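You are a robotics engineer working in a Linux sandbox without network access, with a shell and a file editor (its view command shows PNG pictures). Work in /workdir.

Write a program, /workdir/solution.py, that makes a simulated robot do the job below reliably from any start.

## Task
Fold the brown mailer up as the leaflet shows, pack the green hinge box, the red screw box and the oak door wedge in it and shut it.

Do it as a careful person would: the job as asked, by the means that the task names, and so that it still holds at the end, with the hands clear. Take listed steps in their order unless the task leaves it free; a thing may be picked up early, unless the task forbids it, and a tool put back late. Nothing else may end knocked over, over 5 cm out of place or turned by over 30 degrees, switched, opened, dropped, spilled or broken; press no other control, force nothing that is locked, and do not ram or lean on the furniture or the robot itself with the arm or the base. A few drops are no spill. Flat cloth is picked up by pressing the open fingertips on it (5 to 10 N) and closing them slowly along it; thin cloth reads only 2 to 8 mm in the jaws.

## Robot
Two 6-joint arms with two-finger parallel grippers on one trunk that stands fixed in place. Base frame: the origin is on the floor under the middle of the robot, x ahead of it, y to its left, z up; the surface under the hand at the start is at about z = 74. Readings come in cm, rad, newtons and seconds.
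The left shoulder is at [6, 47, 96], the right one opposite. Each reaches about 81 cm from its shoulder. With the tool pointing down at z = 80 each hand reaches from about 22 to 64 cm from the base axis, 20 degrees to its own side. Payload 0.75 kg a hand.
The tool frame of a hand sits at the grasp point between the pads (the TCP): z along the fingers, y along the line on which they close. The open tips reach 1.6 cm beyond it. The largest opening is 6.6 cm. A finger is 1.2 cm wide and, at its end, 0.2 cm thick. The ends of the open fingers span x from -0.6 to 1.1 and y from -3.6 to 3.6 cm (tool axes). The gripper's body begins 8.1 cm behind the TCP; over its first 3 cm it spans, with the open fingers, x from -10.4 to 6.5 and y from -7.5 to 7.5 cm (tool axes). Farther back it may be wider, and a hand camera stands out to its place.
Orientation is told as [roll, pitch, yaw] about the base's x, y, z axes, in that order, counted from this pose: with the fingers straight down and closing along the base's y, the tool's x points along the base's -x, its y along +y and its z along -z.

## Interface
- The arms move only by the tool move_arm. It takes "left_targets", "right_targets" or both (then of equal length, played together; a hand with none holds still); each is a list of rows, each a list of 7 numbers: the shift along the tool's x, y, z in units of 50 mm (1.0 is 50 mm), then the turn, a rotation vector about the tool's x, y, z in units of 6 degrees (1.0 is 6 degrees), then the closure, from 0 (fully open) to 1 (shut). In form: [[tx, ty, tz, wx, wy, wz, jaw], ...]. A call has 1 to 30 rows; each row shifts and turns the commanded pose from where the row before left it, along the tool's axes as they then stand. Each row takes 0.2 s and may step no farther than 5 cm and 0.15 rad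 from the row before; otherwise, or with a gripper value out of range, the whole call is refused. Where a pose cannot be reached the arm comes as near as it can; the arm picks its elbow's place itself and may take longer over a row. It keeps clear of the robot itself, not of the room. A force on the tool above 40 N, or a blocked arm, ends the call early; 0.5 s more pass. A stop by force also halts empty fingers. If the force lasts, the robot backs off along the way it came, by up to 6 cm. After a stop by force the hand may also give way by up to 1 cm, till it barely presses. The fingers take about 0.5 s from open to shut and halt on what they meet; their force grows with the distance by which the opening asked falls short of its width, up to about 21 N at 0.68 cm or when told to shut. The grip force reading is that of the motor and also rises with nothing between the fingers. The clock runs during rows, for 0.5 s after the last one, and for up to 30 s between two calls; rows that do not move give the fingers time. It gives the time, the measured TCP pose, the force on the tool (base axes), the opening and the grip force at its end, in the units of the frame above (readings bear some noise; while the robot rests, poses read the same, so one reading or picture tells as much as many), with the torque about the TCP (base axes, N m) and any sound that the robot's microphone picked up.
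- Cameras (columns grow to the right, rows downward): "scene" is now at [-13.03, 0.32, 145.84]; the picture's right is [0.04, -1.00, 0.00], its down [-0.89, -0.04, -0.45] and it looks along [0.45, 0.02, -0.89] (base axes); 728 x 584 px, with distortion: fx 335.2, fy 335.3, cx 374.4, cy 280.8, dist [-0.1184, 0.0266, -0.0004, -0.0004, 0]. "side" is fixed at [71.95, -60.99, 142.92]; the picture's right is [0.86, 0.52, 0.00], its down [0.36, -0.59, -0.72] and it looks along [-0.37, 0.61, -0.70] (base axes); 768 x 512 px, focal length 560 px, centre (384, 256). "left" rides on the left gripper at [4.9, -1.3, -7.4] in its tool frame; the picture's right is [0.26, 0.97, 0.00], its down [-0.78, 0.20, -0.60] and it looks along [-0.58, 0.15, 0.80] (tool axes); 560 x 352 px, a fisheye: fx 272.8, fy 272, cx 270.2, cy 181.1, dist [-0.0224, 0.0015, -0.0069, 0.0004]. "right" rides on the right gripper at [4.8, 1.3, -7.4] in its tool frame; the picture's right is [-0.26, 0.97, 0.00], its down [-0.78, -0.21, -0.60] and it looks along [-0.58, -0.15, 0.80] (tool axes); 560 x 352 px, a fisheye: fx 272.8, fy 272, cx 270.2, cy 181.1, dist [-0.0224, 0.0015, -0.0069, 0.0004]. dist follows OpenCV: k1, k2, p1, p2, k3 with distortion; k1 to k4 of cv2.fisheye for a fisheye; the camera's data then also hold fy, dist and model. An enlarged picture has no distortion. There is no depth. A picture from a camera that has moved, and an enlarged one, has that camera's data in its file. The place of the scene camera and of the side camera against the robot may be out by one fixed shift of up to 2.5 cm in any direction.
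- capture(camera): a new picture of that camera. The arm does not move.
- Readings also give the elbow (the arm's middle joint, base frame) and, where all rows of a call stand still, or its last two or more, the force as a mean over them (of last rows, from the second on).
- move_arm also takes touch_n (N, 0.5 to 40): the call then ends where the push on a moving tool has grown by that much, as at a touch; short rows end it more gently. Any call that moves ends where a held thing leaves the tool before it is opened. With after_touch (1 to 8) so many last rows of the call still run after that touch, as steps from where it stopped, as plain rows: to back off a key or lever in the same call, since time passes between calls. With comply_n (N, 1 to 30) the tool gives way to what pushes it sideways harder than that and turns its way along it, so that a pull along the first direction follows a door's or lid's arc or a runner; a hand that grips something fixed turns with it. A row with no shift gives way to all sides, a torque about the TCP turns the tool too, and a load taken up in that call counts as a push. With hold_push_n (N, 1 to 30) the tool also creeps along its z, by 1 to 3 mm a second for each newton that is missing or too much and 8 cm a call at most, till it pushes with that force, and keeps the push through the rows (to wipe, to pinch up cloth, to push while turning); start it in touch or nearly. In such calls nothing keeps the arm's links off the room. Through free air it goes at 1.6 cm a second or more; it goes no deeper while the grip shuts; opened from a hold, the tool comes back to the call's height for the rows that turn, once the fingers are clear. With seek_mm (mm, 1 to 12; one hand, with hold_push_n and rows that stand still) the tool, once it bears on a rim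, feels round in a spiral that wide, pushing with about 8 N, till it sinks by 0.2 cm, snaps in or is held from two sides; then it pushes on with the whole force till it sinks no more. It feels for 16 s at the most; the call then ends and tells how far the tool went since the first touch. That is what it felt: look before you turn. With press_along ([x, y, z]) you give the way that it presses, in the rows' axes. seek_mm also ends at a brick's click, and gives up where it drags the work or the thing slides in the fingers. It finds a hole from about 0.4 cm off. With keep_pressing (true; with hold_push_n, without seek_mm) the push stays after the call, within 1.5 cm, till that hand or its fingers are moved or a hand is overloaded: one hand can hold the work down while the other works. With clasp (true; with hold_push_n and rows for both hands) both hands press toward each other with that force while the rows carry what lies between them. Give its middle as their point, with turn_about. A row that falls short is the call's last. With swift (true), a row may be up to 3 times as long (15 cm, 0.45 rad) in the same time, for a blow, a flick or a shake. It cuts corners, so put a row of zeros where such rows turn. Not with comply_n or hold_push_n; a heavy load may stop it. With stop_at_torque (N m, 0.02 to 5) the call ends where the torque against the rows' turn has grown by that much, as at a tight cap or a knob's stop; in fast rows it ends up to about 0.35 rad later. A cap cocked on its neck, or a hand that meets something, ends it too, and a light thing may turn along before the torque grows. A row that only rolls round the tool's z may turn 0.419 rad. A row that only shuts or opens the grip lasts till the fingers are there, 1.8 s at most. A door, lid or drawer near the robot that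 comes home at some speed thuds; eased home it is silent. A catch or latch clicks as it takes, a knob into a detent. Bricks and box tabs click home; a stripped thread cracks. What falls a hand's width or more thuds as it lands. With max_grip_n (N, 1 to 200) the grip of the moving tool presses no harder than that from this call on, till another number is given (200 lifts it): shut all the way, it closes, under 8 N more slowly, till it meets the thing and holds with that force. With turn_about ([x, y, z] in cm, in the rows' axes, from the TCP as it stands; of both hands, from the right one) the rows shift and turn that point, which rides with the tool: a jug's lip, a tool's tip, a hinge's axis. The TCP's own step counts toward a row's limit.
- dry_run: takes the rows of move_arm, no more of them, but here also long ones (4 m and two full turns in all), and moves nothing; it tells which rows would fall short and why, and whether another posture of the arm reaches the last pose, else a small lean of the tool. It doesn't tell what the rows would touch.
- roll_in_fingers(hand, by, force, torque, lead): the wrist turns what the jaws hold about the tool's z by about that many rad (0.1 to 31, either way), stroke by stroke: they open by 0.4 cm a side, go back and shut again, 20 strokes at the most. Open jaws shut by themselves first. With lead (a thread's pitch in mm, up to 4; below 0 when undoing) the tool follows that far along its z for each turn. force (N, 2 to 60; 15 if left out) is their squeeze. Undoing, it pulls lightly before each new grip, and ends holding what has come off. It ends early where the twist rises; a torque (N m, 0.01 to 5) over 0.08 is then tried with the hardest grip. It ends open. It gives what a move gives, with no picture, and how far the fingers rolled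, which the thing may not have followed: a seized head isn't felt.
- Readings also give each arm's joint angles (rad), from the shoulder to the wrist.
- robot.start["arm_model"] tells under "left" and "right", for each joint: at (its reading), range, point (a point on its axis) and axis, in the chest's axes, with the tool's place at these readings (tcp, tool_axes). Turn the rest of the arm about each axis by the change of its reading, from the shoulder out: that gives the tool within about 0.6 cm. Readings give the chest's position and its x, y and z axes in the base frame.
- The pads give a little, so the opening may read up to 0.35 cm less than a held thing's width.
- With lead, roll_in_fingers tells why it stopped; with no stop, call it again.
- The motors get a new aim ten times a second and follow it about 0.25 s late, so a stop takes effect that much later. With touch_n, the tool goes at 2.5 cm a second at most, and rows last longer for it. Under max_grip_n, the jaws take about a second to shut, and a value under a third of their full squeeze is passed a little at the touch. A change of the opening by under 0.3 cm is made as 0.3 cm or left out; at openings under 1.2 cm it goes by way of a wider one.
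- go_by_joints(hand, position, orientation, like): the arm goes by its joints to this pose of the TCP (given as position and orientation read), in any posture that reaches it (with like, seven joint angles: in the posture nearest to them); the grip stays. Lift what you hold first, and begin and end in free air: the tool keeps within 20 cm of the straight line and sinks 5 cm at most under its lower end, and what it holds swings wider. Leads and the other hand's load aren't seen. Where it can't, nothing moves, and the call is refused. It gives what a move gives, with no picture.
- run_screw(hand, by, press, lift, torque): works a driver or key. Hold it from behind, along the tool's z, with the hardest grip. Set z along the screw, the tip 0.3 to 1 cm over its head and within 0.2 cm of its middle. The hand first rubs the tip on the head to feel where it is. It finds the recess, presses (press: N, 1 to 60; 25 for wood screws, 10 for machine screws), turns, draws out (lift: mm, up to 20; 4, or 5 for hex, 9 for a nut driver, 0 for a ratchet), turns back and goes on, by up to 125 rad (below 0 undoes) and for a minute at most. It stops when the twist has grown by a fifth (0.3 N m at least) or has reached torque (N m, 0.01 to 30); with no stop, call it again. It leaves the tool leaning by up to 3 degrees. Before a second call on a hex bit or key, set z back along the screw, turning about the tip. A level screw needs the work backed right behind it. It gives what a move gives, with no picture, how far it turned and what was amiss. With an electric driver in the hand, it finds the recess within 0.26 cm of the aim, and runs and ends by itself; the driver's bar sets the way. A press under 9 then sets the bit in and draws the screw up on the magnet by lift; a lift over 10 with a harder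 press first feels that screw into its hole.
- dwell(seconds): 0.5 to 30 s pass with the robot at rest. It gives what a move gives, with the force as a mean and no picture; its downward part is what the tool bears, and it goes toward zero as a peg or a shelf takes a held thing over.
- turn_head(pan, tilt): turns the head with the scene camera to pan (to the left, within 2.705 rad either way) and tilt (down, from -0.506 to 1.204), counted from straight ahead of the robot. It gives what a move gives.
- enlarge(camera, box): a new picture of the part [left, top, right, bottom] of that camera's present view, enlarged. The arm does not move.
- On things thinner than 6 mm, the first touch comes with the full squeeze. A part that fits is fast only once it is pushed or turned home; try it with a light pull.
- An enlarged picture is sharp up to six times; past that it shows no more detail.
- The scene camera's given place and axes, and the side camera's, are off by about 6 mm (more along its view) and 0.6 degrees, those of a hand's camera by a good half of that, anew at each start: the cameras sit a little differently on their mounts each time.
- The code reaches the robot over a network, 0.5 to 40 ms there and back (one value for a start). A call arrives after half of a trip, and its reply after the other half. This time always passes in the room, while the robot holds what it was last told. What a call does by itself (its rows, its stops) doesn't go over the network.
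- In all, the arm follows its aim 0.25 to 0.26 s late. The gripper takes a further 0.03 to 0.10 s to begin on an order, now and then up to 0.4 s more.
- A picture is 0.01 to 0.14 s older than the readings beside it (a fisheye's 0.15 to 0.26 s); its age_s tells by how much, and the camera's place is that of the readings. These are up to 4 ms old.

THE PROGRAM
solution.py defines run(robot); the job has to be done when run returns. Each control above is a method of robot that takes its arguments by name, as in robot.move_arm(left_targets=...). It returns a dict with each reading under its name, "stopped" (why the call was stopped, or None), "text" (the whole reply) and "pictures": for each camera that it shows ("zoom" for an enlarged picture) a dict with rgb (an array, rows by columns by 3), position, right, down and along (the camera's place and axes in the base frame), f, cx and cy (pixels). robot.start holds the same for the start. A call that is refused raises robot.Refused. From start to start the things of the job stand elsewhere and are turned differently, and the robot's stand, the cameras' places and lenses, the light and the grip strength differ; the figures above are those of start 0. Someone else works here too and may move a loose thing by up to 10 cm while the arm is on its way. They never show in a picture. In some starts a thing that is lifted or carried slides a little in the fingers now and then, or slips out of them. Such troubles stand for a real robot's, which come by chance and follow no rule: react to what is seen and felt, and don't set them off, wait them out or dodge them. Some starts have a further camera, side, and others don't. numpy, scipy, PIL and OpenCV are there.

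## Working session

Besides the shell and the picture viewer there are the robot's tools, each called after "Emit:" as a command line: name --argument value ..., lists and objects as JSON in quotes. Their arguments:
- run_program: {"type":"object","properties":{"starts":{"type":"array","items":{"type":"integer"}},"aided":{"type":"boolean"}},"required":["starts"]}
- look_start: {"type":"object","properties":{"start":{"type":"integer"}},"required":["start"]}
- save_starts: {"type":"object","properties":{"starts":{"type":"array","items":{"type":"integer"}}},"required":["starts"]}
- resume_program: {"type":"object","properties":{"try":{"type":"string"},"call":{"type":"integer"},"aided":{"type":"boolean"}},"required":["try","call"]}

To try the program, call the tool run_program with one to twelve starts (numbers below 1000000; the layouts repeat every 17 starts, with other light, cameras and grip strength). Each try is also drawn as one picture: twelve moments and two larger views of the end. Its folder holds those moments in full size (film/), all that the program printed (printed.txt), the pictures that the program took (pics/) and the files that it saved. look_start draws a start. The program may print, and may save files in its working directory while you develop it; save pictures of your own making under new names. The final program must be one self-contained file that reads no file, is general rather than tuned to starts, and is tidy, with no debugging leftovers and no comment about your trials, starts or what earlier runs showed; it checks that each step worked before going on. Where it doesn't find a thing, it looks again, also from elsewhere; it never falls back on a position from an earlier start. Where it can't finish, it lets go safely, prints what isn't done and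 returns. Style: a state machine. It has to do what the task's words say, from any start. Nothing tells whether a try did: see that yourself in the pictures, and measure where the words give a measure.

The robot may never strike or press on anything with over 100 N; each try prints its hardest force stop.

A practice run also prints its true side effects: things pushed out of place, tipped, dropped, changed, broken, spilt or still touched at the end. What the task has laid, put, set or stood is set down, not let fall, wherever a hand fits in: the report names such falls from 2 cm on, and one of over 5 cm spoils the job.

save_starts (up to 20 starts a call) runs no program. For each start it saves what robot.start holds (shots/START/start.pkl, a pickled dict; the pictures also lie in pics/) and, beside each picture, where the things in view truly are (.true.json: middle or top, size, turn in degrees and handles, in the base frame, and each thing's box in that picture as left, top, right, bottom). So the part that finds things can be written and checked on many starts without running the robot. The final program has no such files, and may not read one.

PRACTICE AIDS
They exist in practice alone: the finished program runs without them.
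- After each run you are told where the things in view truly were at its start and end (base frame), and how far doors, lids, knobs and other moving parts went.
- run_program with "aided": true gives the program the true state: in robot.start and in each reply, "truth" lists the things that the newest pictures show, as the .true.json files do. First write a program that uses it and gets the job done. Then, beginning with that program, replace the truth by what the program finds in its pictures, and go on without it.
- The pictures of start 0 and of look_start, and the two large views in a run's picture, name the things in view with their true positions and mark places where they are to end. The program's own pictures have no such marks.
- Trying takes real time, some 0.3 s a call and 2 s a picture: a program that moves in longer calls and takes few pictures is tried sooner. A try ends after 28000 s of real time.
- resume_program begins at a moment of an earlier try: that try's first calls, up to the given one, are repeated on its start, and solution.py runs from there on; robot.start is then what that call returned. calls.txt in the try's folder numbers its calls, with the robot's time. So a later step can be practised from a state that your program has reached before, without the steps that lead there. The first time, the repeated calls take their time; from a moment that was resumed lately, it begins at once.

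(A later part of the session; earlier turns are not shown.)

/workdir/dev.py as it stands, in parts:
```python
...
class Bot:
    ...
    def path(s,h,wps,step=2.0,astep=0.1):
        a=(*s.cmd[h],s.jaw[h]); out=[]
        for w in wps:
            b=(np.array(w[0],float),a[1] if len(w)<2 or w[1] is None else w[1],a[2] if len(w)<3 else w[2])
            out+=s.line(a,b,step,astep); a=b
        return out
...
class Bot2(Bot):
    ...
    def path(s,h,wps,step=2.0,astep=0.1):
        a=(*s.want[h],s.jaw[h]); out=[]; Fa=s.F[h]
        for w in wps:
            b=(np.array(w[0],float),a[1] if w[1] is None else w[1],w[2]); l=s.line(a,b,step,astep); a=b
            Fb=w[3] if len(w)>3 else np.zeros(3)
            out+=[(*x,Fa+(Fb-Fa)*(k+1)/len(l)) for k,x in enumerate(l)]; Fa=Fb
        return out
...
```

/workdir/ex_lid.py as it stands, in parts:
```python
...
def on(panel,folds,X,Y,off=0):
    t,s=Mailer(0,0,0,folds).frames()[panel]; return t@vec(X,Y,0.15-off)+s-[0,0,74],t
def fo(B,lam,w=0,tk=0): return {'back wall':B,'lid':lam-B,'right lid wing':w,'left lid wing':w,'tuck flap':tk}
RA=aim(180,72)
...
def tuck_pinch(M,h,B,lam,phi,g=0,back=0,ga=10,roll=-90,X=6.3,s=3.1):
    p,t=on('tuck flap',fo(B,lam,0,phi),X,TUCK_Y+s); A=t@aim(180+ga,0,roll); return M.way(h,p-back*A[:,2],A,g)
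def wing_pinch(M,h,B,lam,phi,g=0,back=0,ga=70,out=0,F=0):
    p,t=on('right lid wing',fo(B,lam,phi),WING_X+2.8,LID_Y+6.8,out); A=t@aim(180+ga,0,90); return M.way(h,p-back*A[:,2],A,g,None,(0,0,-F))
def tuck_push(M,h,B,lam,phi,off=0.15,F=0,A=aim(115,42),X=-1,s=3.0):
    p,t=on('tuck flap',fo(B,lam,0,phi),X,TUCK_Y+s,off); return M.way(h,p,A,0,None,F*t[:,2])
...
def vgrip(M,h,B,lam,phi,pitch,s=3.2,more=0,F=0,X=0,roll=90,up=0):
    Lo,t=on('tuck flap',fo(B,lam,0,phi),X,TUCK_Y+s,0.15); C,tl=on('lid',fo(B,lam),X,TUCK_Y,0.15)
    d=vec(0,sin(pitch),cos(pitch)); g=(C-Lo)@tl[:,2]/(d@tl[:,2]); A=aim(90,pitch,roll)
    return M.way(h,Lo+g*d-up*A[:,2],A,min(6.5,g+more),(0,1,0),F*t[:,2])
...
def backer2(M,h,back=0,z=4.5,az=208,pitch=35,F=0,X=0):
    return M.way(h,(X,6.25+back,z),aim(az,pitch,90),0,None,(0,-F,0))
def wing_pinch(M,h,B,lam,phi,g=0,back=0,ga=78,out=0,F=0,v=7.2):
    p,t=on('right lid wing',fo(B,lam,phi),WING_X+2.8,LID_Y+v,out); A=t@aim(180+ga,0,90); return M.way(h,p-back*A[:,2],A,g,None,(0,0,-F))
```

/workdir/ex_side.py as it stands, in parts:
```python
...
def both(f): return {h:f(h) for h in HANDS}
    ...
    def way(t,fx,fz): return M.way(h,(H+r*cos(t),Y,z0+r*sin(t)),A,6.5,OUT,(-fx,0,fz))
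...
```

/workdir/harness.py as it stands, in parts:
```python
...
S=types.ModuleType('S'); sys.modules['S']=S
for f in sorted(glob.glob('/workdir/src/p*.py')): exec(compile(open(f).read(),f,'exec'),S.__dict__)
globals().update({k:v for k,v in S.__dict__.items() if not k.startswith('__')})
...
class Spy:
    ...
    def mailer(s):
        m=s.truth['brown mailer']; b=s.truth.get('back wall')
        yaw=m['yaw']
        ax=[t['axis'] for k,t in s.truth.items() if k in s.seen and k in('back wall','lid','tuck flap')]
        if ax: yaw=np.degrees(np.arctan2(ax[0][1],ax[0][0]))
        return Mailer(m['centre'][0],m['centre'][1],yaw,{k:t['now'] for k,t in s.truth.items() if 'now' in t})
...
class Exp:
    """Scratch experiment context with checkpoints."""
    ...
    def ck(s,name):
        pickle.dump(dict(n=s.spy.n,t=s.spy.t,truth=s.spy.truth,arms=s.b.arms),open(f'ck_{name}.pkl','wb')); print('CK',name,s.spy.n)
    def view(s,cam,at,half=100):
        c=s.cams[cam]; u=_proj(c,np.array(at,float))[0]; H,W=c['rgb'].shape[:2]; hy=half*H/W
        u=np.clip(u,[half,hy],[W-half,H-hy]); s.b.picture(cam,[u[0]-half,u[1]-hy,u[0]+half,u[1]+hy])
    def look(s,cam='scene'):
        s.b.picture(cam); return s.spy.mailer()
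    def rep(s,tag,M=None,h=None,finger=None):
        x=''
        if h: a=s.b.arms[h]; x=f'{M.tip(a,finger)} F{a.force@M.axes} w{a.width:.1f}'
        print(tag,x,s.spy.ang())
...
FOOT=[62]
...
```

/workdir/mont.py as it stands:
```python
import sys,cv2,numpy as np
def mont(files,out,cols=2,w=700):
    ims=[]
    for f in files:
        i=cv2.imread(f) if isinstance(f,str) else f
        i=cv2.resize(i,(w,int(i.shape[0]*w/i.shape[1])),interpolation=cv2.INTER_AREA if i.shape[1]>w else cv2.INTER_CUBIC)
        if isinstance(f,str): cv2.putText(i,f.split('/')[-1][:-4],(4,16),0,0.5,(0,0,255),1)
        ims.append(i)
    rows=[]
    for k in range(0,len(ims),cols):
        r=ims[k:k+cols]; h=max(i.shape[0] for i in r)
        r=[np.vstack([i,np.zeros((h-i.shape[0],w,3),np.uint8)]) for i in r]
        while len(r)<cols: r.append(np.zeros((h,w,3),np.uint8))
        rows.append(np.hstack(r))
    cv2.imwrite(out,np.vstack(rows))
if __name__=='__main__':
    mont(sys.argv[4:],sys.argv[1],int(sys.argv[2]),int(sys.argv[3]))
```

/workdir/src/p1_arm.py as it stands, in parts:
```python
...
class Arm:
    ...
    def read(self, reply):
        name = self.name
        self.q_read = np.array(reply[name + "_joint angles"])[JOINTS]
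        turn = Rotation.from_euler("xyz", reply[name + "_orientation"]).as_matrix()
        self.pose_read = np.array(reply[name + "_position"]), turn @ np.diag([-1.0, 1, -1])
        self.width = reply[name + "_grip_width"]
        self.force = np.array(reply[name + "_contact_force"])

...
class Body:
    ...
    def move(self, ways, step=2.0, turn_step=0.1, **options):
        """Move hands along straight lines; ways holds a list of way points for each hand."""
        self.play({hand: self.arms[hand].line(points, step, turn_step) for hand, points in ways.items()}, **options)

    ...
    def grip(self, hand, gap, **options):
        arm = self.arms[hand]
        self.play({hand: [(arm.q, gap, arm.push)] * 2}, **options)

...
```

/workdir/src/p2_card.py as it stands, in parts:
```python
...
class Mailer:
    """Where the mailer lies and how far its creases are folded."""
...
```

```bash
cd /workdir; cat > solution.py <<'E'
import sys; sys.path.insert(0,'/workdir')
from ex_side import *
from ex_lid import *
def run(robot):
    e=Exp(robot,(49,'pressed')); b=e.b; L,R=LEFT,RIGHT; FOOT[0]=66
    e.look('side'); M=e.look(); B=90; lam=M.folds['back wall']+M.folds['lid']
    def W(h,l,p,g=0,back=0,F=0,out=0): return wing_pinch(M,h,B,l,p,g,back,F=F,out=out)
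    p0={h:M.folds[h+' lid wing'] for h in HANDS}
    e.go(both(lambda h:W(h,lam,p0[h],4,5)))
    b.move(both(lambda h:[W(h,lam,p0[h],4)]),step=1.2)
    b.move(both(lambda h:[W(h,lam,p0[h],0)]*3))
    T=[(lam,p,0) for p in range(20,93,12)]+[(l,92,min(3,(l-90)/10)) for l in range(98,151,8)]+[(150,91,3)]
    b.move(both(lambda h:[W(h,l,p,F=F) for l,p,F in T]),step=1,turn_step=0.08); e.look('side'); e.rep(T[-1],M,R)
    b.robot.dwell(seconds=5)
    b.move(both(lambda h:[W(h,150,87,0,F=3)]+[W(h,150,87,1.2,F=3)]*2+[W(h,148,87,1.2,4),W(h,135,80,1.2,6,out=3)]),step=1); e.look('side'); M=e.look(); e.rep('wings in'); e.ck('wingsin')
    def H(z=6.6,F=0,X=8.8): return M0.way(R,(X,2.0,z),aim(180,72),3.5,None,(-0.12*F,0,-F))
    M0=M; lam=138
    e.go({R:H(8,X=11.5),L:tuck_pinch(M,L,B,lam,0,6,6,ga=0)}); e.look('side'); M=M0=e.look(); e.rep('pre'); lam=M.folds['back wall']+M.folds['lid']
    b.move({R:[H(7.6),H(6.7),H(6.7,5),H(6.7,14)]},step=0.7); M=e.look(); e.rep('hold',M,R)
    if M.tip(b.arms[R])[2]<6: return
    def T(p,g=0,back=0): return tuck_pinch(M,L,B,lam,p,g,back,ga=0,X=6.4)
    b.move({L:[T(0,6)]}); b.grip(L,0)
    b.move({L:[T(p) for p in range(12,105,10)]},step=1); b.robot.dwell(seconds=5); e.look('side'); e.rep('rolled',M,L)
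    b.move({L:[T(p) for p in (90,75,60,48)]},step=1.5,turn_step=0.14)
    b.move({L:[T(48,2)]*2+[T(48,2,4),T(48,2,9)]})
    b.move({R:[H(6.6,X=9.1),H(8,X=10),H(9,X=14)]},step=1); e.look('side'); M=e.look(); e.rep('tuck'); e.ck('tuck'); lam=M.folds['back wall']+M.folds['lid']
    def V(l,p,pi,more=0,F=0,up=0): return vgrip(M,L,B,l,p,pi,more=more,F=F,X=-1,roll=-90,up=up,s=3.5)
    def K(back,F=0): return backer2(M,R,back,az=203,pitch=40,X=0.8,F=F)
    e.go({R:K(2.5),L:V(lam,48,88,0.5,up=3)}); b.move({R:[K(0.1)]},step=1); M=e.look(); e.rep('backed',M,R); e.ck('backed')
    for S,f in ((((lam,48,88,0.3,0),(max(lam,138),60,85,0,1)),1),(((139,75,80,0,2),(140,90,75,0,4)),3),(((141,103,70,0,5),(142,116,65,0,6)),4),(((148,116,62,0,6),(153,116,60,0,6)),4),(((158,114,58,0,5),(163,110,55,0,4)),3)):
        b.move({L:[V(*s) for s in S],R:[K(0.1,f)]},step=0.6); e.look('side'); e.view('side',M.origin+[0,0,8],110); e.rep(S[-1],M,L,(0,-1,0))
    e.ck('tuckin')
    b.move({L:[V(163,110,55,2),V(163,110,55,2),V(163,110,55,2,up=5)],R:[K(0.1),K(2.5)]},step=1); e.look('side'); M=e.look(); e.view('side',M.origin+[0,0,7],110); e.rep('in')
E
```

```text
(no output)
```

Emit:
resume_program --try "049_start6" --call 308 --aided true

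```text
start 6: the program crashed; ended at 484 s after 13 calls; force stops 1, the hardest at 44 N; side effects: none; picture: runs/054_start6/film.png
truly, at the start (base frame, cm): brown mailer middle [32.4, -5.9, 74.1], turned -98.0 degrees; green hinge box middle [24.9, 40.8, 74.9], turned -17.0 degrees; brown mailer inside top [32.8, -5.9, 74.3], turned -98.0 degrees; red screw box middle [28.6, -34.8, 74.9], turned -167.0 degrees; oak door wedge middle [42.0, -30.8, 74.9], turned 155.0 degrees; brown mailer right back ear middle [39.4, -18.7, 74.1], turned to 0.0 degrees (shut 90.0, open 0.0); brown mailer right lid wing middle [48.3, -18.9, 74.1], turned to 0.0 degrees (shut 90.0, open 0.0); brown mailer right wall top middle [30.2, -22.0, 74.1], turned to 0.0 degrees (shut 90.0, open 0.0); brown mailer left outer wall middle [34.1, 6.7, 74.1], turned to -0.0 degrees (shut 90.0, open 0.0); brown mailer right inner wall middle [29.7, -25.4, 74.1], turned to 0.0 degrees (shut 90.0, open 0.0); brown mailer left wall top middle [34.6, 10.2, 74.1], turned to 0.0 degrees (shut 90.0, open 0.0); brown mailer right outer wall middle [30.7, -18.5, 74.1], turned to -0.0 degrees (shut 90.0, open 0.0); brown mailer left inner wall middle [35.0, 13.6, 74.1], turned to 0.0 degrees (shut 90.0, open 0.0); brown mailer left back ear middle [42.6, 4.6, 74.1], turned to 0.0 degrees (shut 90.0, open 0.0); brown mailer left front ear middle [25.4, 6.9, 74.1], turned to -0.0 degrees (shut 90.0, open 0.0); brown mailer back wall middle [41.1, -7.1, 74.1], turned to -0.0 degrees (shut 90.0, open 0.0)
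truly, at the end (base frame, cm): brown mailer middle [26.4, 4.5, 82.9], turned -84.0 degrees; green hinge box middle [24.9, 40.8, 74.9], turned -17.0 degrees; brown mailer inside top [26.8, 4.6, 82.7], turned -84.0 degrees; red screw box middle [28.6, -34.8, 74.9], turned -167.0 degrees; oak door wedge middle [42.0, -30.8, 74.9], turned 155.0 degrees; brown mailer left lid wing middle [31.8, 12.1, 91.3], turned to 87.2 degrees (shut 90.0, open 0.0); brown mailer right lid wing middle [33.6, -4.5, 87.9], turned to 87.2 degrees (shut 90.0, open 0.0); brown mailer left wall top middle [29.6, 13.0, 89.5], turned to 87.4 degrees (shut 90.0, open 0.0); brown mailer right wall top middle [31.6, -5.1, 85.7], turned to 92.2 degrees (shut 90.0, open 0.0); brown mailer right front ear middle [27.1, -5.4, 85.3], turned to 89.5 degrees (shut 90.0, open 0.0); brown mailer left outer wall middle [27.5, 13.6, 87.2], turned to 89.5 degrees (shut 90.0, open 0.0); brown mailer left inner wall middle [27.6, 12.9, 87.1], turned to 92.0 degrees (shut 90.0, open 0.0); brown mailer right outer wall middle [29.5, -5.1, 83.3], turned to 89.5 degrees (shut 90.0, open 0.0); brown mailer right inner wall middle [29.5, -4.4, 83.5], turned to 87.2 degrees (shut 90.0, open 0.0); brown mailer right back ear middle [31.7, -4.1, 81.3], turned to 89.5 degrees (shut 90.0, open 0.0); brown mailer lid middle [35.0, 4.1, 89.5], turned to 37.2 degrees (shut 90.0, open 0.0)
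truly, parts that move: brown mailer right back ear turns from 90 (shut) to 0 (open) degrees: 0 at the start, 0 to 89.5 on the way, 89.5 at the end; brown mailer right lid wing turns from 90 (shut) to 0 (open) degrees: 0 at the start, 0 to 96.5 on the way, 87.2 at the end; brown mailer right wall top turns from 90 (shut) to 0 (open) degrees: 0 at the start, 0 to 92.2 on the way, 92.2 at the end; brown mailer left outer wall turns from 90 (shut) to 0 (open) degrees: -0 at the start, -0 to 89.6 on the way, 89.5 at the end; brown mailer right inner wall turns from 90 (shut) to 0 (open) degrees: 0 at the start, 0 to 87.2 on the way, 87.2 at the end; brown mailer left wall top turns from 90 (shut) to 0 (open) degrees: 0 at the start, 0 to 87.6 on the way, 87.4 at the end; brown mailer right outer wall turns from 90 (shut) to 0 (open) degrees: -0 at the start, -0 to 89.6 on the way, 89.5 at the end; brown mailer left inner wall turns from 90 (shut) to 0 (open) degrees: 0 at the start, 0 to 92 on the way, 92 at the end
(150, 91, 3) [ 8.49 -2.07  7.36] F[ 1.29 -2.3   4.3 ] w0.2 B~89 F~89 lI=92 lT=87 lW=90 lid=58 rI=87 rT=92 rW=90 |[40.3, 1.3, 74.1] -89 t0
wings in  B~89 F~89 lI=92 lT=87 lW=87 lid=37 rI=87 rT=92 rW=87 |[31.8, 1.5, 78.7] -90 t17
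CK wingsin 320
   * 321 stopped in row 5 (left hand): the force on the tool passed its limit at 44 N (the readings
Traceback (most recent call last):
  File "solution.py", line 18, in run
    e.go({R:H(8,X=11.5),L:tuck_pinch(M,L,B,lam,0,6,6,ga=0)}); e.look('side'); M=M0=e.look(); e.rep('pre'); lam=M.folds['back wall']+M.folds['lid']
    ~~~~^^^^^^^^^^^^^^^^^^^^^^^^^^^^^^^^^^^^^^^^^^^^^^^^^^^^
  File "/workdir/harness.py", line 170, in _go
    room=Room(s.b); room.mailer=s.spy.mailer(); room.leaflet_x=FOOT[0]; room.travel(goals)
                                                                        ~~~~~~~~~~~^^^^^^^
  File "/workdir/src/p3_room.py", line 125, in travel
    self.body.play({hand: paths[hand] for hand in turn})
    ~~~~~~~~~~~~~~^^^^^^^^^^^^^^^^^^^^^^^^^^^^^^^^^^^^^^
  File "/workdir/harness.py", line 165, in _checked
    return _play(s,paths,**kw)
  File "/workdir/src/p1_arm.py", line 182, in play
    raise Trouble(stop or f"the {short[0]} hand fell short")
S.Trouble: stopped in row 5 (left hand): the force on the tool passed its limit at 44 N (the readings are from after the stop); the commanded pose is now the measured one
```

```bash
cd /workdir; python3 - <<'E'
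s=open('solution.py').read()
a=s.index("    b.move(both(lambda h:[W(h,150,87,0,F=3)]+"); z=s.index("e.look('side'); M=e.look(); e.rep('wings in')")
s=s[:a]+"""    b.move(both(lambda h:[W(h,150,88,0,F=3)]+[W(h,150,88,2.5,F=1)]*3)); e.look('side'); e.rep('open',M,R); e.view('side',M.origin+[0,0,8],110)
    b.move(both(lambda h:[W(h,150,88,2.5,4.5)]),step=1); e.look('side'); e.rep('back',M,R); e.view('side',M.origin+[0,0,8],110)
    b.move(both(lambda h:[W(h,140,80,2.5,7,out=4)]),step=1.5); """+s[z:]
s=s.replace("    def H(z=6.6","    if e.spy.truth['brown mailer']['tilt']>3: return\n    def H(z=6.6")
s=s.replace("b.move({L:[T(48,2)]*2+[T(48,2,4),T(48,2,9)]})","b.grip(L,2.5); b.move({L:[T(48,2.5,4),T(48,2.5,9)]})")
open('solution.py','w').write(s)
E
```

```text
(no output)
```

Emit:
resume_program --try "049_start6" --call 308 --aided true

```text
start 6: the program crashed; ended at 515 s after 35 calls; force stops 0; side effects: none; picture: runs/055_start6/film.png
truly, at the start (base frame, cm): brown mailer middle [32.4, -5.9, 74.1], turned -98.0 degrees; green hinge box middle [24.9, 40.8, 74.9], turned -17.0 degrees; brown mailer inside top [32.8, -5.9, 74.3], turned -98.0 degrees; red screw box middle [28.6, -34.8, 74.9], turned -167.0 degrees; oak door wedge middle [42.0, -30.8, 74.9], turned 155.0 degrees; brown mailer right back ear middle [39.4, -18.7, 74.1], turned to 0.0 degrees (shut 90.0, open 0.0); brown mailer right lid wing middle [48.3, -18.9, 74.1], turned to 0.0 degrees (shut 90.0, open 0.0); brown mailer right wall top middle [30.2, -22.0, 74.1], turned to 0.0 degrees (shut 90.0, open 0.0); brown mailer left outer wall middle [34.1, 6.7, 74.1], turned to -0.0 degrees (shut 90.0, open 0.0); brown mailer right inner wall middle [29.7, -25.4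, 74.1], turned to 0.0 degrees (shut 90.0, open 0.0); brown mailer left wall top middle [34.6, 10.2, 74.1], turned to 0.0 degrees (shut 90.0, open 0.0); brown mailer right outer wall middle [30.7, -18.5, 74.1], turned to -0.0 degrees (shut 90.0, open 0.0); brown mailer left inner wall middle [35.0, 13.6, 74.1], turned to 0.0 degrees (shut 90.0, open 0.0); brown mailer left back ear middle [42.6, 4.6, 74.1], turned to 0.0 degrees (shut 90.0, open 0.0); brown mailer left front ear middle [25.4, 6.9, 74.1], turned to -0.0 degrees (shut 90.0, open 0.0); brown mailer back wall middle [41.1, -7.1, 74.1], turned to -0.0 degrees (shut 90.0, open 0.0)
truly, at the end (base frame, cm): brown mailer middle [39.1, 2.7, 74.1], turned -83.0 degrees; green hinge box middle [24.9, 40.8, 74.9], turned -17.0 degrees; brown mailer inside top [39.5, 2.7, 74.3], turned -83.0 degrees; red screw box middle [28.6, -34.8, 74.9], turned -167.0 degrees; oak door wedge middle [42.0, -30.8, 74.9], turned 155.0 degrees; brown mailer right lid wing middle [40.5, -5.8, 83.4], turned to 87.2 degrees (shut 90.0, open 0.0); brown mailer right wall top middle [40.2, -6.5, 80.4], turned to 91.5 degrees (shut 90.0, open 0.0); brown mailer right outer wall middle [40.2, -6.9, 77.3], turned to 89.5 degrees (shut 90.0, open 0.0); brown mailer right back ear middle [43.3, -6.2, 77.2], turned to 89.5 degrees (shut 90.0, open 0.0); brown mailer right inner wall middle [40.1, -6.2, 77.3], turned to 87.8 degrees (shut 90.0, open 0.0); brown mailer left lid wing middle [38.5, 11.2, 83.4], turned to 87.2 degrees (shut 90.0, open 0.0); brown mailer left wall top middle [38.0, 11.9, 80.5], turned to 87.4 degrees (shut 90.0, open 0.0); brown mailer lid middle [41.4, 2.9, 84.8], turned to 38.2 degrees (shut 90.0, open 0.0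); brown mailer left outer wall middle [38.0, 12.2, 77.3], turned to 89.5 degrees (shut 90.0, open 0.0); brown mailer left inner wall middle [38.1, 11.5, 77.4], turned to 91.9 degrees (shut 90.0, open 0.0); brown mailer tuck flap middle [35.2, 2.2, 89.3], turned to 48.0 degrees (shut 90.0, open 0.0)
truly, parts that move: brown mailer right back ear turns from 90 (shut) to 0 (open) degrees: 0 at the start, 0 to 89.5 on the way, 89.5 at the end; brown mailer right lid wing turns from 90 (shut) to 0 (open) degrees: 0 at the start, 0 to 96.6 on the way, 87.2 at the end; brown mailer right wall top turns from 90 (shut) to 0 (open) degrees: 0 at the start, 0 to 92.2 on the way, 91.5 at the end; brown mailer left outer wall turns from 90 (shut) to 0 (open) degrees: -0 at the start, -0 to 89.6 on the way, 89.5 at the end; brown mailer right inner wall turns from 90 (shut) to 0 (open) degrees: 0 at the start, 0 to 87.8 on the way, 87.8 at the end; brown mailer left wall top turns from 90 (shut) to 0 (open) degrees: 0 at the start, 0 to 87.6 on the way, 87.4 at the end; brown mailer right outer wall turns from 90 (shut) to 0 (open) degrees: -0 at the start, -0 to 89.6 on the way, 89.5 at the end; brown mailer left inner wall turns from 90 (shut) to 0 (open) degrees: 0 at the start, 0 to 91.9 on the way, 91.9 at the end
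(150, 91, 3) [ 8.47 -2.02  7.46] F[ 1.3 -1.2  5.7] w0.2 B~89 F~89 lI=92 lT=88 lW=89 lid=57 rI=87 rT=92 rW=90 |[40.3, 1.2, 74.1] -89 t0
open [ 8.52 -1.72  7.62] F[-2.8   1.01 -3.8 ] w2.5 B~89 F=89 lI=92 lT=88 lW=89 lid~57 rI=88 rT=92 rW=88 |[40.3, 2.5, 74.2] -91 t0
back [ 8.74 -5.66  9.1 ] F[-2.9   1.81 -4.2 ] w2.5 B~89 F=89 lI=92 lT=88 lW=87 lid=38 rI=88 rT=92 rW=87 |[39.1, 2.7, 74.1] -83 t0
wings in  B~89 F~89 lI=92 lT=88 lW=87 lid=38 rI=88 rT=92 rW=87 |[39.1, 2.7, 74.1] -83 t0
CK wingsin 326
pre  B=91 F~89 lI~92 lT=88 lW=87 lid=38 rI=88 rT=92 rW=87 |[39.1, 2.7, 74.1] -83 t0
hold [8.94 2.24 6.58] F[ 0.4   2.47 18.7 ] w3.5 B=91 F=89 lI~92 lT=88 lW=87 lid=38 rI=88 rT=92 rW=87 |[39.1, 2.7, 74.2] -83 t0
rolled [ 6.06 -3.84 12.6 ] F[-3.98 -5.36  2.8 ] w0.2 B~91 F~89 TK=97 lI=92 lT=87 lW=88 lid=41 rI=88 rT=92 rW=88 |[39.1, 2.7, 74.3] -83 t1
tuck  B~90 F~90 TK=48 lI=92 lT=87 lW=87 lid=38 rI=88 rT=92 rW=87 |[39.1, 2.7, 74.1] -83 t0
CK tuck 343
Traceback (most recent call last):
  File "solution.py", line 32, in run
    e.go({R:K(2.5),L:V(lam,48,88,0.5,up=3)}); b.move({R:[K(0.1)]},step=1); M=e.look(); e.rep('backed',M,R); e.ck('backed')
    ~~~~^^^^^^^^^^^^^^^^^^^^^^^^^^^^^^^^^^^^
  File "/workdir/harness.py", line 170, in _go
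    room=Room(s.b); room.mailer=s.spy.mailer(); room.leaflet_x=FOOT[0]; room.travel(goals)
                                                                        ~~~~~~~~~~~^^^^^^^
  File "/workdir/src/p3_room.py", line 118, in travel
    routes[hand] = self.route(hand, goals[hand], postures[OTHER[hand]])
                   ~~~~~~~~~~^^^^^^^^^^^^^^^^^^^^^^^^^^^^^^^^^^^^^^^^^^
  File "/workdir/src/p3_room.py", line 80, in route
    raise Trouble(f"the {hand} arm has no posture for the next step")
S.Trouble: the right arm has no posture for the next step
```

```bash
cd /workdir; python3 mont.py v/a.png 2 780 $(ls runs/055*/pics/*zoom.png|tail -2)
```

```text
(no output)
```

View /workdir/v/a.png

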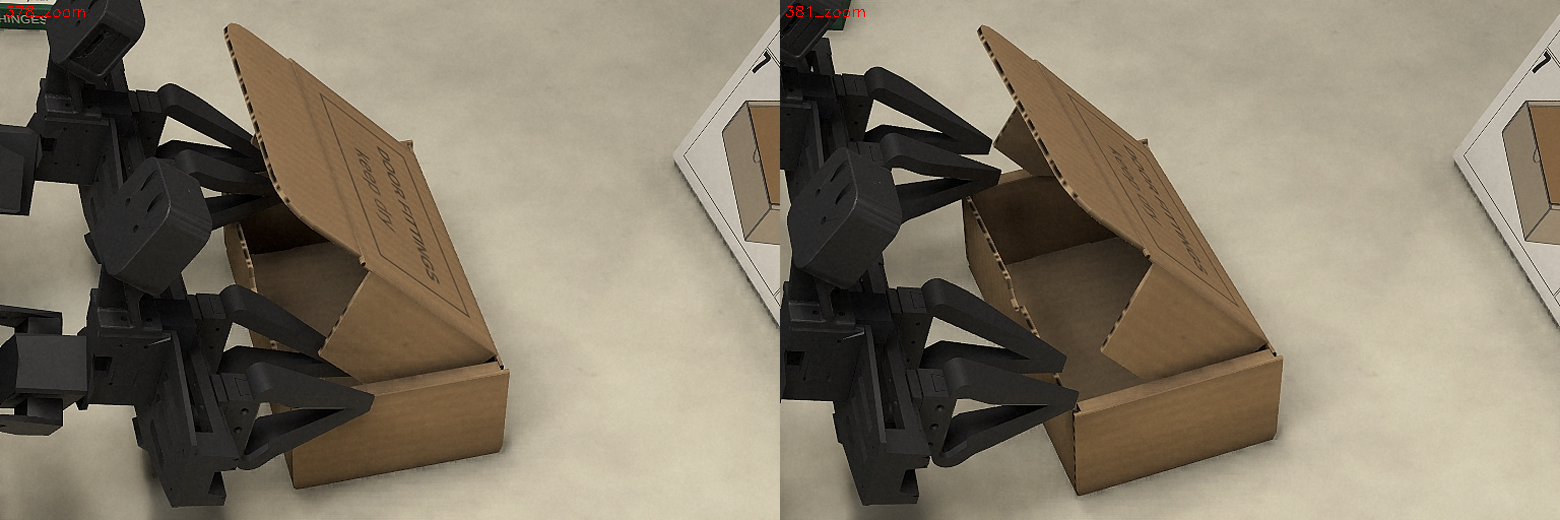

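```bash
cd /workdir; python3 - <<'E'
s=open('solution.py').read()
a=s.index("    T=[(lam,p,0) for p"); z=s.index("e.look('side'); M=e.look(); e.rep('wings in')")
s=s[:a]+"""    b.move(both(lambda h:[W(h,lam,p) for p in range(20,93,12)]+[W(h,l,92) for l in (98,106,114,122)]),step=1,turn_step=0.08)
    M=Mailer(36.5,-1,-90)
    b.move(both(lambda h:[W(h,122,92)]+[W(h,l,91) for l in (130,138,143,148)]),step=1,turn_step=0.08); e.look('side'); e.rep('down',M,R)
    b.robot.dwell(seconds=5)
    b.move(both(lambda h:[W(h,137,89,0)]),step=1); b.move(both(lambda h:[W(h,137,89,2.2)]*3)); e.look('side'); e.rep('open',M,R)
    b.move(both(lambda h:[W(h,137,89,2.2,4.5),W(h,135,80,2.2,7,out=4)]),step=1.5); """+s[z:]
open('solution.py','w').write(s)
E
```

```text
(no output)
```

Emit:
resume_program --try "049_start6" --call 308 --aided true

```text
start 6: the program ran to its end; ended at 536 s after 55 calls; force stops 0; side effects: none; picture: runs/056_start6/film.png
truly, at the start (base frame, cm): brown mailer middle [32.4, -5.9, 74.1], turned -98.0 degrees; green hinge box middle [24.9, 40.8, 74.9], turned -17.0 degrees; brown mailer inside top [32.8, -5.9, 74.3], turned -98.0 degrees; red screw box middle [28.6, -34.8, 74.9], turned -167.0 degrees; oak door wedge middle [42.0, -30.8, 74.9], turned 155.0 degrees; brown mailer right back ear middle [39.4, -18.7, 74.1], turned to 0.0 degrees (shut 90.0, open 0.0); brown mailer right lid wing middle [48.3, -18.9, 74.1], turned to 0.0 degrees (shut 90.0, open 0.0); brown mailer right wall top middle [30.2, -22.0, 74.1], turned to 0.0 degrees (shut 90.0, open 0.0); brown mailer left outer wall middle [34.1, 6.7, 74.1], turned to -0.0 degrees (shut 90.0, open 0.0); brown mailer right inner wall middle [29.7, -25.4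, 74.1], turned to 0.0 degrees (shut 90.0, open 0.0); brown mailer left wall top middle [34.6, 10.2, 74.1], turned to 0.0 degrees (shut 90.0, open 0.0); brown mailer right outer wall middle [30.7, -18.5, 74.1], turned to -0.0 degrees (shut 90.0, open 0.0); brown mailer left inner wall middle [35.0, 13.6, 74.1], turned to 0.0 degrees (shut 90.0, open 0.0); brown mailer left back ear middle [42.6, 4.6, 74.1], turned to 0.0 degrees (shut 90.0, open 0.0); brown mailer left front ear middle [25.4, 6.9, 74.1], turned to -0.0 degrees (shut 90.0, open 0.0); brown mailer back wall middle [41.1, -7.1, 74.1], turned to -0.0 degrees (shut 90.0, open 0.0)
truly, at the end (base frame, cm): brown mailer middle [39.8, -1.4, 74.1], turned -97.0 degrees; green hinge box middle [24.9, 40.8, 74.9], turned -17.0 degrees; brown mailer inside top [40.2, -1.4, 74.3], turned -97.0 degrees; red screw box middle [28.6, -34.8, 74.9], turned -167.0 degrees; oak door wedge middle [42.0, -30.8, 74.9], turned 155.0 degrees; brown mailer back wall middle [45.4, -2.0, 77.3], turned to 90.5 degrees (shut 90.0, open 0.0); brown mailer tuck flap middle [33.3, -0.7, 84.6], turned to 55.2 degrees (shut 90.0, open 0.0); brown mailer lid middle [40.6, -1.5, 83.1], turned to 60.3 degrees (shut 90.0, open 0.0); brown mailer right back ear middle [41.8, -11.0, 77.1], turned to 89.5 degrees (shut 90.0, open 0.0); brown mailer front wall middle [34.2, -0.8, 77.3], turned to 89.5 degrees (shut 90.0, open 0.0); brown mailer right lid wing middle [38.5, -9.8, 81.1], turned to 88.3 degrees (shut 90.0, open 0.0); brown mailer right inner wall middle [38.8, -10.2, 77.3], turned to 87.2 degrees (shut 90.0, open 0.0); brown mailer right wall top middle [38.7, -10.6, 80.4], turned to 92.1 degrees (shut 90.0, open 0.0); brown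 mailer right outer wall middle [38.7, -10.9, 77.3], turned to 89.6 degrees (shut 90.0, open 0.0); brown mailer left lid wing middle [40.4, 7.1, 81.1], turned to 88.3 degrees (shut 90.0, open 0.0); brown mailer left wall top middle [40.9, 7.8, 80.5], turned to 87.4 degrees (shut 90.0, open 0.0)
truly, parts that move: brown mailer right back ear turns from 90 (shut) to 0 (open) degrees: 0 at the start, 0 to 89.5 on the way, 89.5 at the end; brown mailer right lid wing turns from 90 (shut) to 0 (open) degrees: 0 at the start, 0 to 95 on the way, 88.3 at the end; brown mailer right wall top turns from 90 (shut) to 0 (open) degrees: 0 at the start, 0 to 92.2 on the way, 92.1 at the end; brown mailer left outer wall turns from 90 (shut) to 0 (open) degrees: -0 at the start, -0 to 89.6 on the way, 89.5 at the end; brown mailer right inner wall turns from 90 (shut) to 0 (open) degrees: 0 at the start, 0 to 87.2 on the way, 87.2 at the end; brown mailer left wall top turns from 90 (shut) to 0 (open) degrees: 0 at the start, 0 to 87.6 on the way, 87.4 at the end; brown mailer right outer wall turns from 90 (shut) to 0 (open) degrees: -0 at the start, -0 to 89.6 on the way, 89.6 at the end; brown mailer left inner wall turns from 90 (shut) to 0 (open) degrees: 0 at the start, 0 to 91.9 on the way, 91.9 at the end
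down [ 8.35 -1.53  8.09] F[ 2.4 -0.3  3.5] w0.2 B~89 F~89 lI=92 lT=88 lW=91 lid=53 rI=87 rT=92 rW=91 |[37.0, -1.0, 74.2] -90 t0
open [ 8.52 -1.23  9.36] F[-4.   0.6 -3.6] w2.2 B~89 F~89 lI=92 lT=88 lW=87 lid=37 rI=87 rT=92 rW=87 |[36.9, -1.0, 74.1] -90 t0
wings in  B~89 F~89 lI=92 lT=88 lW=87 lid~37 rI=87 rT=92 rW=87 |[36.9, -1.0, 74.1] -90 t0
CK wingsin 324
pre  B=91 F~89 lI~92 lT=88 lW=87 lid=37 rI=87 rT=92 rW=87 |[36.9, -1.0, 74.1] -90 t0
hold [9.03 2.17 6.53] F[-1.7  3.2 19.8] w3.5 B=91 F=89 lI~92 lT=88 lW=87 lid=37 rI=87 rT=92 rW=87 |[36.9, -0.9, 74.2] -90 t0
rolled [ 6.18 -3.57 12.71] F[-3.8 -5.8  2.9] w0.2 B~91 F~90 TK=96 lI=92 lT=87 lW=88 lid=41 rI=87 rT=92 rW=88 |[37.0, -0.9, 74.3] -90 t1
tuck  B~90 F~90 TK~47 lI=92 lT=87 lW=87 lid=38 rI=87 rT=92 rW=87 |[37.0, -0.9, 74.1] -90 t0
CK tuck 341
backed [0.72 6.64 4.09] F[-5.   6.6 -4. ] w0.0 B=90 F=90 TK=47 lI=92 lT~87 lW~87 lid=38 rI=87 rT=92 rW=87 |[37.0, -0.9, 74.1] -90 t0
CK backed 344
(138, 60, 85, 0, 1) [-1.43 -6.51 13.58] F[5.6 0.1 6. ] w4.2 B=90 F=90 TK=55 lI~92 lT~87 lW=88 lid=46 rI=87 rT=92 rW=88 |[37.0, -1.2, 74.2] -90 t0
(140, 90, 75, 0, 4) [-1.98 -6.51 12.15] F[ 3.8 -7.3 11.5] w4.4 B=90 F=90 TK=57 lI~92 lT~87 lW=88 lid=52 rI=87 rT=92 rW=88 |[37.3, -1.7, 74.3] -89 t2
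(142, 116, 65, 0, 6) [-2.28 -4.64 12.01] F[  3.1 -10.7  13.1] w3.7 B=90 F=90 TK=71 lI~92 lT~87 lW=88 lid=52 rI=87 rT=92 rW=88 |[37.6, -2.0, 74.6] -89 t4
(153, 116, 60, 0, 6) [-2.45 -5.71  9.73] F[ -0.3 -12.8  12.6] w3.9 B=90 F=90 TK=63 lI~92 lT~87 lW=88 lid=63 rI=87 rT=92 rW=88 |[38.2, -2.2, 74.4] -90 t2
(163, 110, 55, 0, 4) [-2.13 -6.18  6.78] F[ -0.  -10.2   7.4] w4.3 B=90 F=90 TK=55 lI~92 lT~87 lW=89 lid=76 rI=87 rT=92 rW=89 |[39.0, -2.3, 74.3] -93 t2
CK tuckin 359
in  B=90 F=90 TK=55 lI~92 lT~87 lW=88 lid=60 rI=87 rT=92 rW=88 |[39.8, -1.4, 74.1] -97 t0
```

```bash
cd /workdir
python3 mont.py v/a.png 3 520 $(ls runs/056*/pics/*zoom.png|tail -6)
```

```text
(no output)
```

View /workdir/v/a.png

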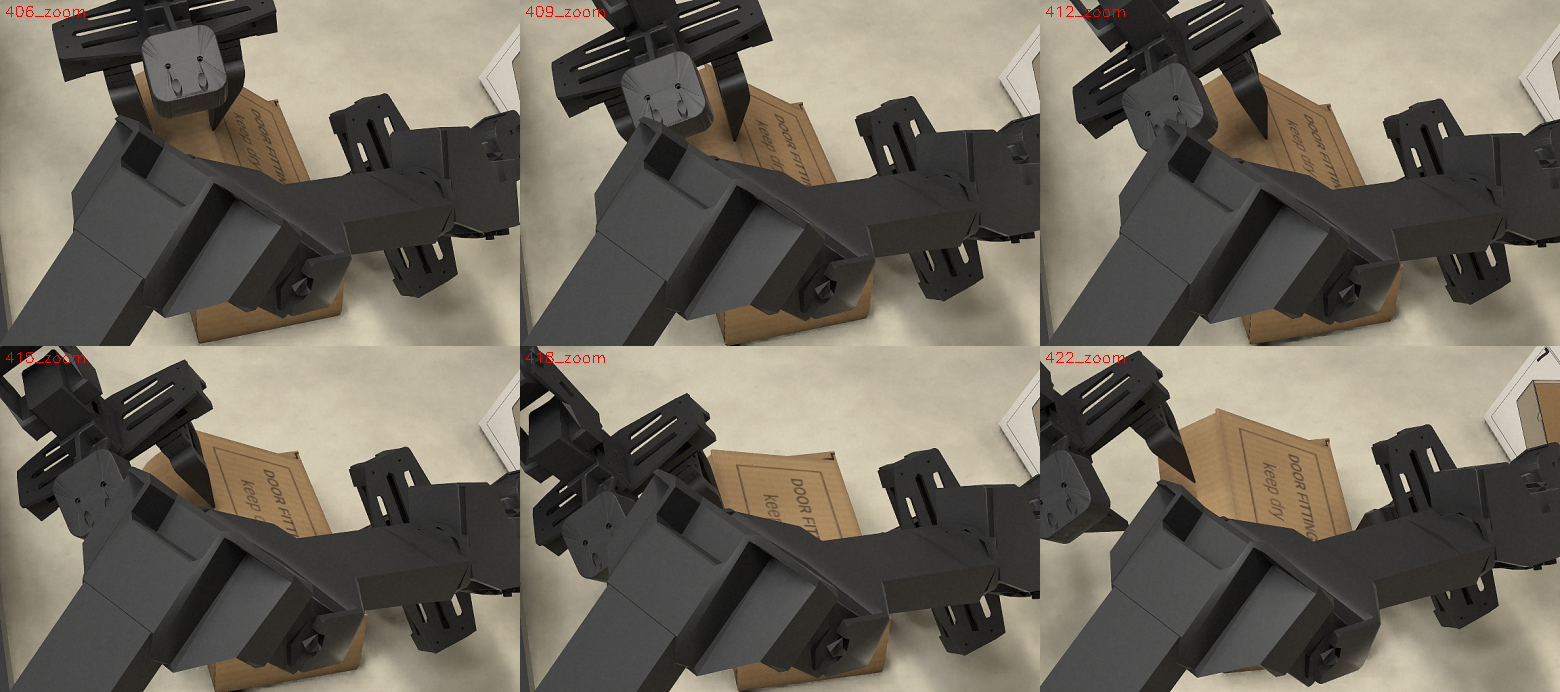

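```bash
cd /workdir; cp solution.py v/s056.py; cat > solution.py <<'E'
import sys; sys.path.insert(0,'/workdir')
from ex_side import *
from ex_lid import *
def run(robot):
    e=Exp(robot,(56,'backed')); b=e.b; L,R=LEFT,RIGHT; FOOT[0]=66
    M=e.spy.mailer(); B=90; lam=128; A=aim(108,42)
    def P(l,p,off=0.15,F=0): return tuck_push(M,L,B,l,p,off,F,A,X=-0.8,s=3.5)
    def K(back,F=0): return backer2(M,R,back,az=203,pitch=40,X=0.8,F=F)
    e.go({L:P(lam,47,3)}); b.move({L:[P(lam,47,0.5)],R:[K(-0.3)]},step=1); e.look('side'); e.rep('at',M,L); print(M.tip(b.arms[R]))
    for S,f in ((((130,52,1),(134,60,2)),1),(((137,72,3),(139,85,4)),3),(((140,100,5),(141,118,6)),5),(((147,118,6),(153,118,6)),5),(((158,115,5),(164,110,4)),4)):
        b.move({L:[P(l,p,F=F) for l,p,F in S],R:[K(-0.3,f)]},step=0.6); e.look('side'); e.view('side',M.origin+[0,0,8],110); e.rep(S[-1],M,L); print('   want',on('tuck flap',fo(B,S[-1][0],0,S[-1][1]),-0.8,TUCK_Y+3.5,0.15)[0],'backer',M.tip(b.arms[R]))
    e.ck('tuckin')
    b.move({L:[P(164,110),P(162,100,1),P(150,80,3)],R:[K(0),K(2.5)]},step=1); e.look('side'); M=e.look(); e.view('side',M.origin+[0,0,7],110); e.rep('in'); e.ck('in')
E
```

```text
(no output)
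```

Emit:
resume_program --try "056_start6" --call 344 --aided true

```text
start 6: the program ran to its end; ended at 540 s after 22 calls; force stops 0; side effects: none; picture: runs/057_start6/film.png
truly, at the start (base frame, cm): brown mailer middle [32.4, -5.9, 74.1], turned -98.0 degrees; green hinge box middle [24.9, 40.8, 74.9], turned -17.0 degrees; brown mailer inside top [32.8, -5.9, 74.3], turned -98.0 degrees; red screw box middle [28.6, -34.8, 74.9], turned -167.0 degrees; oak door wedge middle [42.0, -30.8, 74.9], turned 155.0 degrees; brown mailer right back ear middle [39.4, -18.7, 74.1], turned to 0.0 degrees (shut 90.0, open 0.0); brown mailer right lid wing middle [48.3, -18.9, 74.1], turned to 0.0 degrees (shut 90.0, open 0.0); brown mailer right wall top middle [30.2, -22.0, 74.1], turned to 0.0 degrees (shut 90.0, open 0.0); brown mailer left outer wall middle [34.1, 6.7, 74.1], turned to -0.0 degrees (shut 90.0, open 0.0); brown mailer right inner wall middle [29.7, -25.4, 74.1], turned to 0.0 degrees (shut 90.0, open 0.0); brown mailer left wall top middle [34.6, 10.2, 74.1], turned to 0.0 degrees (shut 90.0, open 0.0); brown mailer right outer wall middle [30.7, -18.5, 74.1], turned to -0.0 degrees (shut 90.0, open 0.0); brown mailer left inner wall middle [35.0, 13.6, 74.1], turned to 0.0 degrees (shut 90.0, open 0.0); brown mailer left back ear middle [42.6, 4.6, 74.1], turned to 0.0 degrees (shut 90.0, open 0.0); brown mailer left front ear middle [25.4, 6.9, 74.1], turned to -0.0 degrees (shut 90.0, open 0.0); brown mailer back wall middle [41.1, -7.1, 74.1], turned to -0.0 degrees (shut 90.0, open 0.0)
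truly, at the end (base frame, cm): brown mailer middle [35.0, 0.2, 74.1], turned -100.0 degrees; green hinge box middle [24.9, 40.8, 74.9], turned -17.0 degrees; red screw box middle [28.6, -34.8, 74.9], turned -167.0 degrees; oak door wedge middle [42.0, -30.8, 74.9], turned 155.0 degrees; brown mailer back wall middle [40.5, -0.7, 77.3], turned to 90.5 degrees (shut 90.0, open 0.0); brown mailer tuck flap middle [33.6, 0.4, 90.9], turned to 60.2 degrees (shut 90.0, open 0.0); brown mailer front wall middle [29.4, 1.1, 77.3], turned to 89.5 degrees (shut 90.0, open 0.0); brown mailer lid middle [38.4, -0.4, 85.5], turned to 22.2 degrees (shut 90.0, open 0.0); brown mailer right lid wing middle [34.8, -8.8, 84.7], turned to 78.8 degrees (shut 90.0, open 0.0); brown mailer right wall top middle [33.4, -9.0, 80.4], turned to 92.1 degrees (shut 90.0, open 0.0); brown mailer right back ear middle [36.5, -9.5, 77.1], turned to 89.5 degrees (shut 90.0, open 0.0); brown mailer right inner wall middle [33.5, -8.6, 77.3], turned to 87.2 degrees (shut 90.0, open 0.0); brown mailer right outer wall middle [33.4, -9.3, 77.3], turned to 89.5 degrees (shut 90.0, open 0.0); brown mailer left lid wing middle [37.8, 8.7, 84.7], turned to 79.7 degrees (shut 90.0, open 0.0); brown mailer left wall top middle [36.5, 9.3, 80.5], turned to 87.4 degrees (shut 90.0, open 0.0); brown mailer left front ear middle [33.4, 9.8, 77.2], turned to 89.5 degrees (shut 90.0, open 0.0)
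truly, parts that move: brown mailer right back ear turns from 90 (shut) to 0 (open) degrees: 0 at the start, 0 to 89.5 on the way, 89.5 at the end; brown mailer right lid wing turns from 90 (shut) to 0 (open) degrees: 0 at the start, 0 to 95 on the way, 78.8 at the end; brown mailer right wall top turns from 90 (shut) to 0 (open) degrees: 0 at the start, 0 to 92.2 on the way, 92.1 at the end; brown mailer left outer wall turns from 90 (shut) to 0 (open) degrees: -0 at the start, -0 to 89.6 on the way, 89.5 at the end; brown mailer right inner wall turns from 90 (shut) to 0 (open) degrees: 0 at the start, 0 to 87.2 on the way, 87.2 at the end; brown mailer left wall top turns from 90 (shut) to 0 (open) degrees: 0 at the start, 0 to 87.6 on the way, 87.4 at the end; brown mailer right outer wall turns from 90 (shut) to 0 (open) degrees: -0 at the start, -0 to 89.6 on the way, 89.5 at the end; brown mailer left inner wall turns from 90 (shut) to 0 (open) degrees: 0 at the start, 0 to 91.9 on the way, 91.9 at the end
at [-0.72 -4.39 15.85] F[-0.1  0.3  2.7] w0.0 B=90 F=90 TK=51 lI~92 lT~87 lW=87 lid=38 rI=87 rT=92 rW=87 |[36.9, -0.9, 74.1] -90 t0
[0.79 6.42 4.1 ]
(134, 60, 2) [-0.64 -5.26 13.4 ] F[ 1.  -0.6  3.8] w0.0 B=90 F=90 TK=71 lI~92 lT~87 lW=88 lid=43 rI=87 rT=92 rW=88 |[36.6, -0.9, 74.1] -91 t0
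   want [-0.8  -5.4  13.62] backer [0.85 6.13 3.99]
(139, 85, 4) [-0.63 -5.08 11.17] F[ 0.2 -3.4  6.4] w0.0 B=90 F=90 TK=96 lI~92 lT~87 lW=88 lid=49 rI=87 rT=92 rW=88 |[36.3, -0.9, 74.1] -91 t0
   want [-0.8  -5.24 11.31] backer [0.66 5.76 4.07]
(141, 118, 6) [ 0.18 -1.52 10.13] F[-4.1 -2.3  2.1] w0.0 B=90 F=90 TK=60 lI~92 lT=87 lW=80 lid=22 rI=87 rT=92 rW=79 |[35.1, 0.2, 74.1] -99 t0
   want [-0.8  -3.68  9.93] backer [0.02 4.39 3.98]
(153, 118, 6) [-0.02 -1.95  8.39] F[1.8 1.9 2. ] w0.0 B=90 F=90 TK=60 lI~92 lT=87 lW=80 lid=22 rI=87 rT=92 rW=79 |[35.1, 0.2, 74.1] -99 t0
   want [-0.8  -4.2   7.91] backer [-0.05  4.3   3.98]
(164, 110, 4) [-0.16 -3.15  6.18] F[0.1 0.4 1.8] w0.0 B=90 F=90 TK=60 lI=92 lT=87 lW~80 lid=22 rI=87 rT=92 rW=79 |[35.1, 0.2, 74.1] -99 t0
   want [-0.8  -4.79  5.96] backer [0.14 4.51 4.  ]
CK tuckin 362
in  B=90 F=90 TK=60 lI~92 lT=87 lW=80 lid=22 rI=87 rT=92 rW=79 |[35.0, 0.2, 74.1] -100 t0
CK in 366
```

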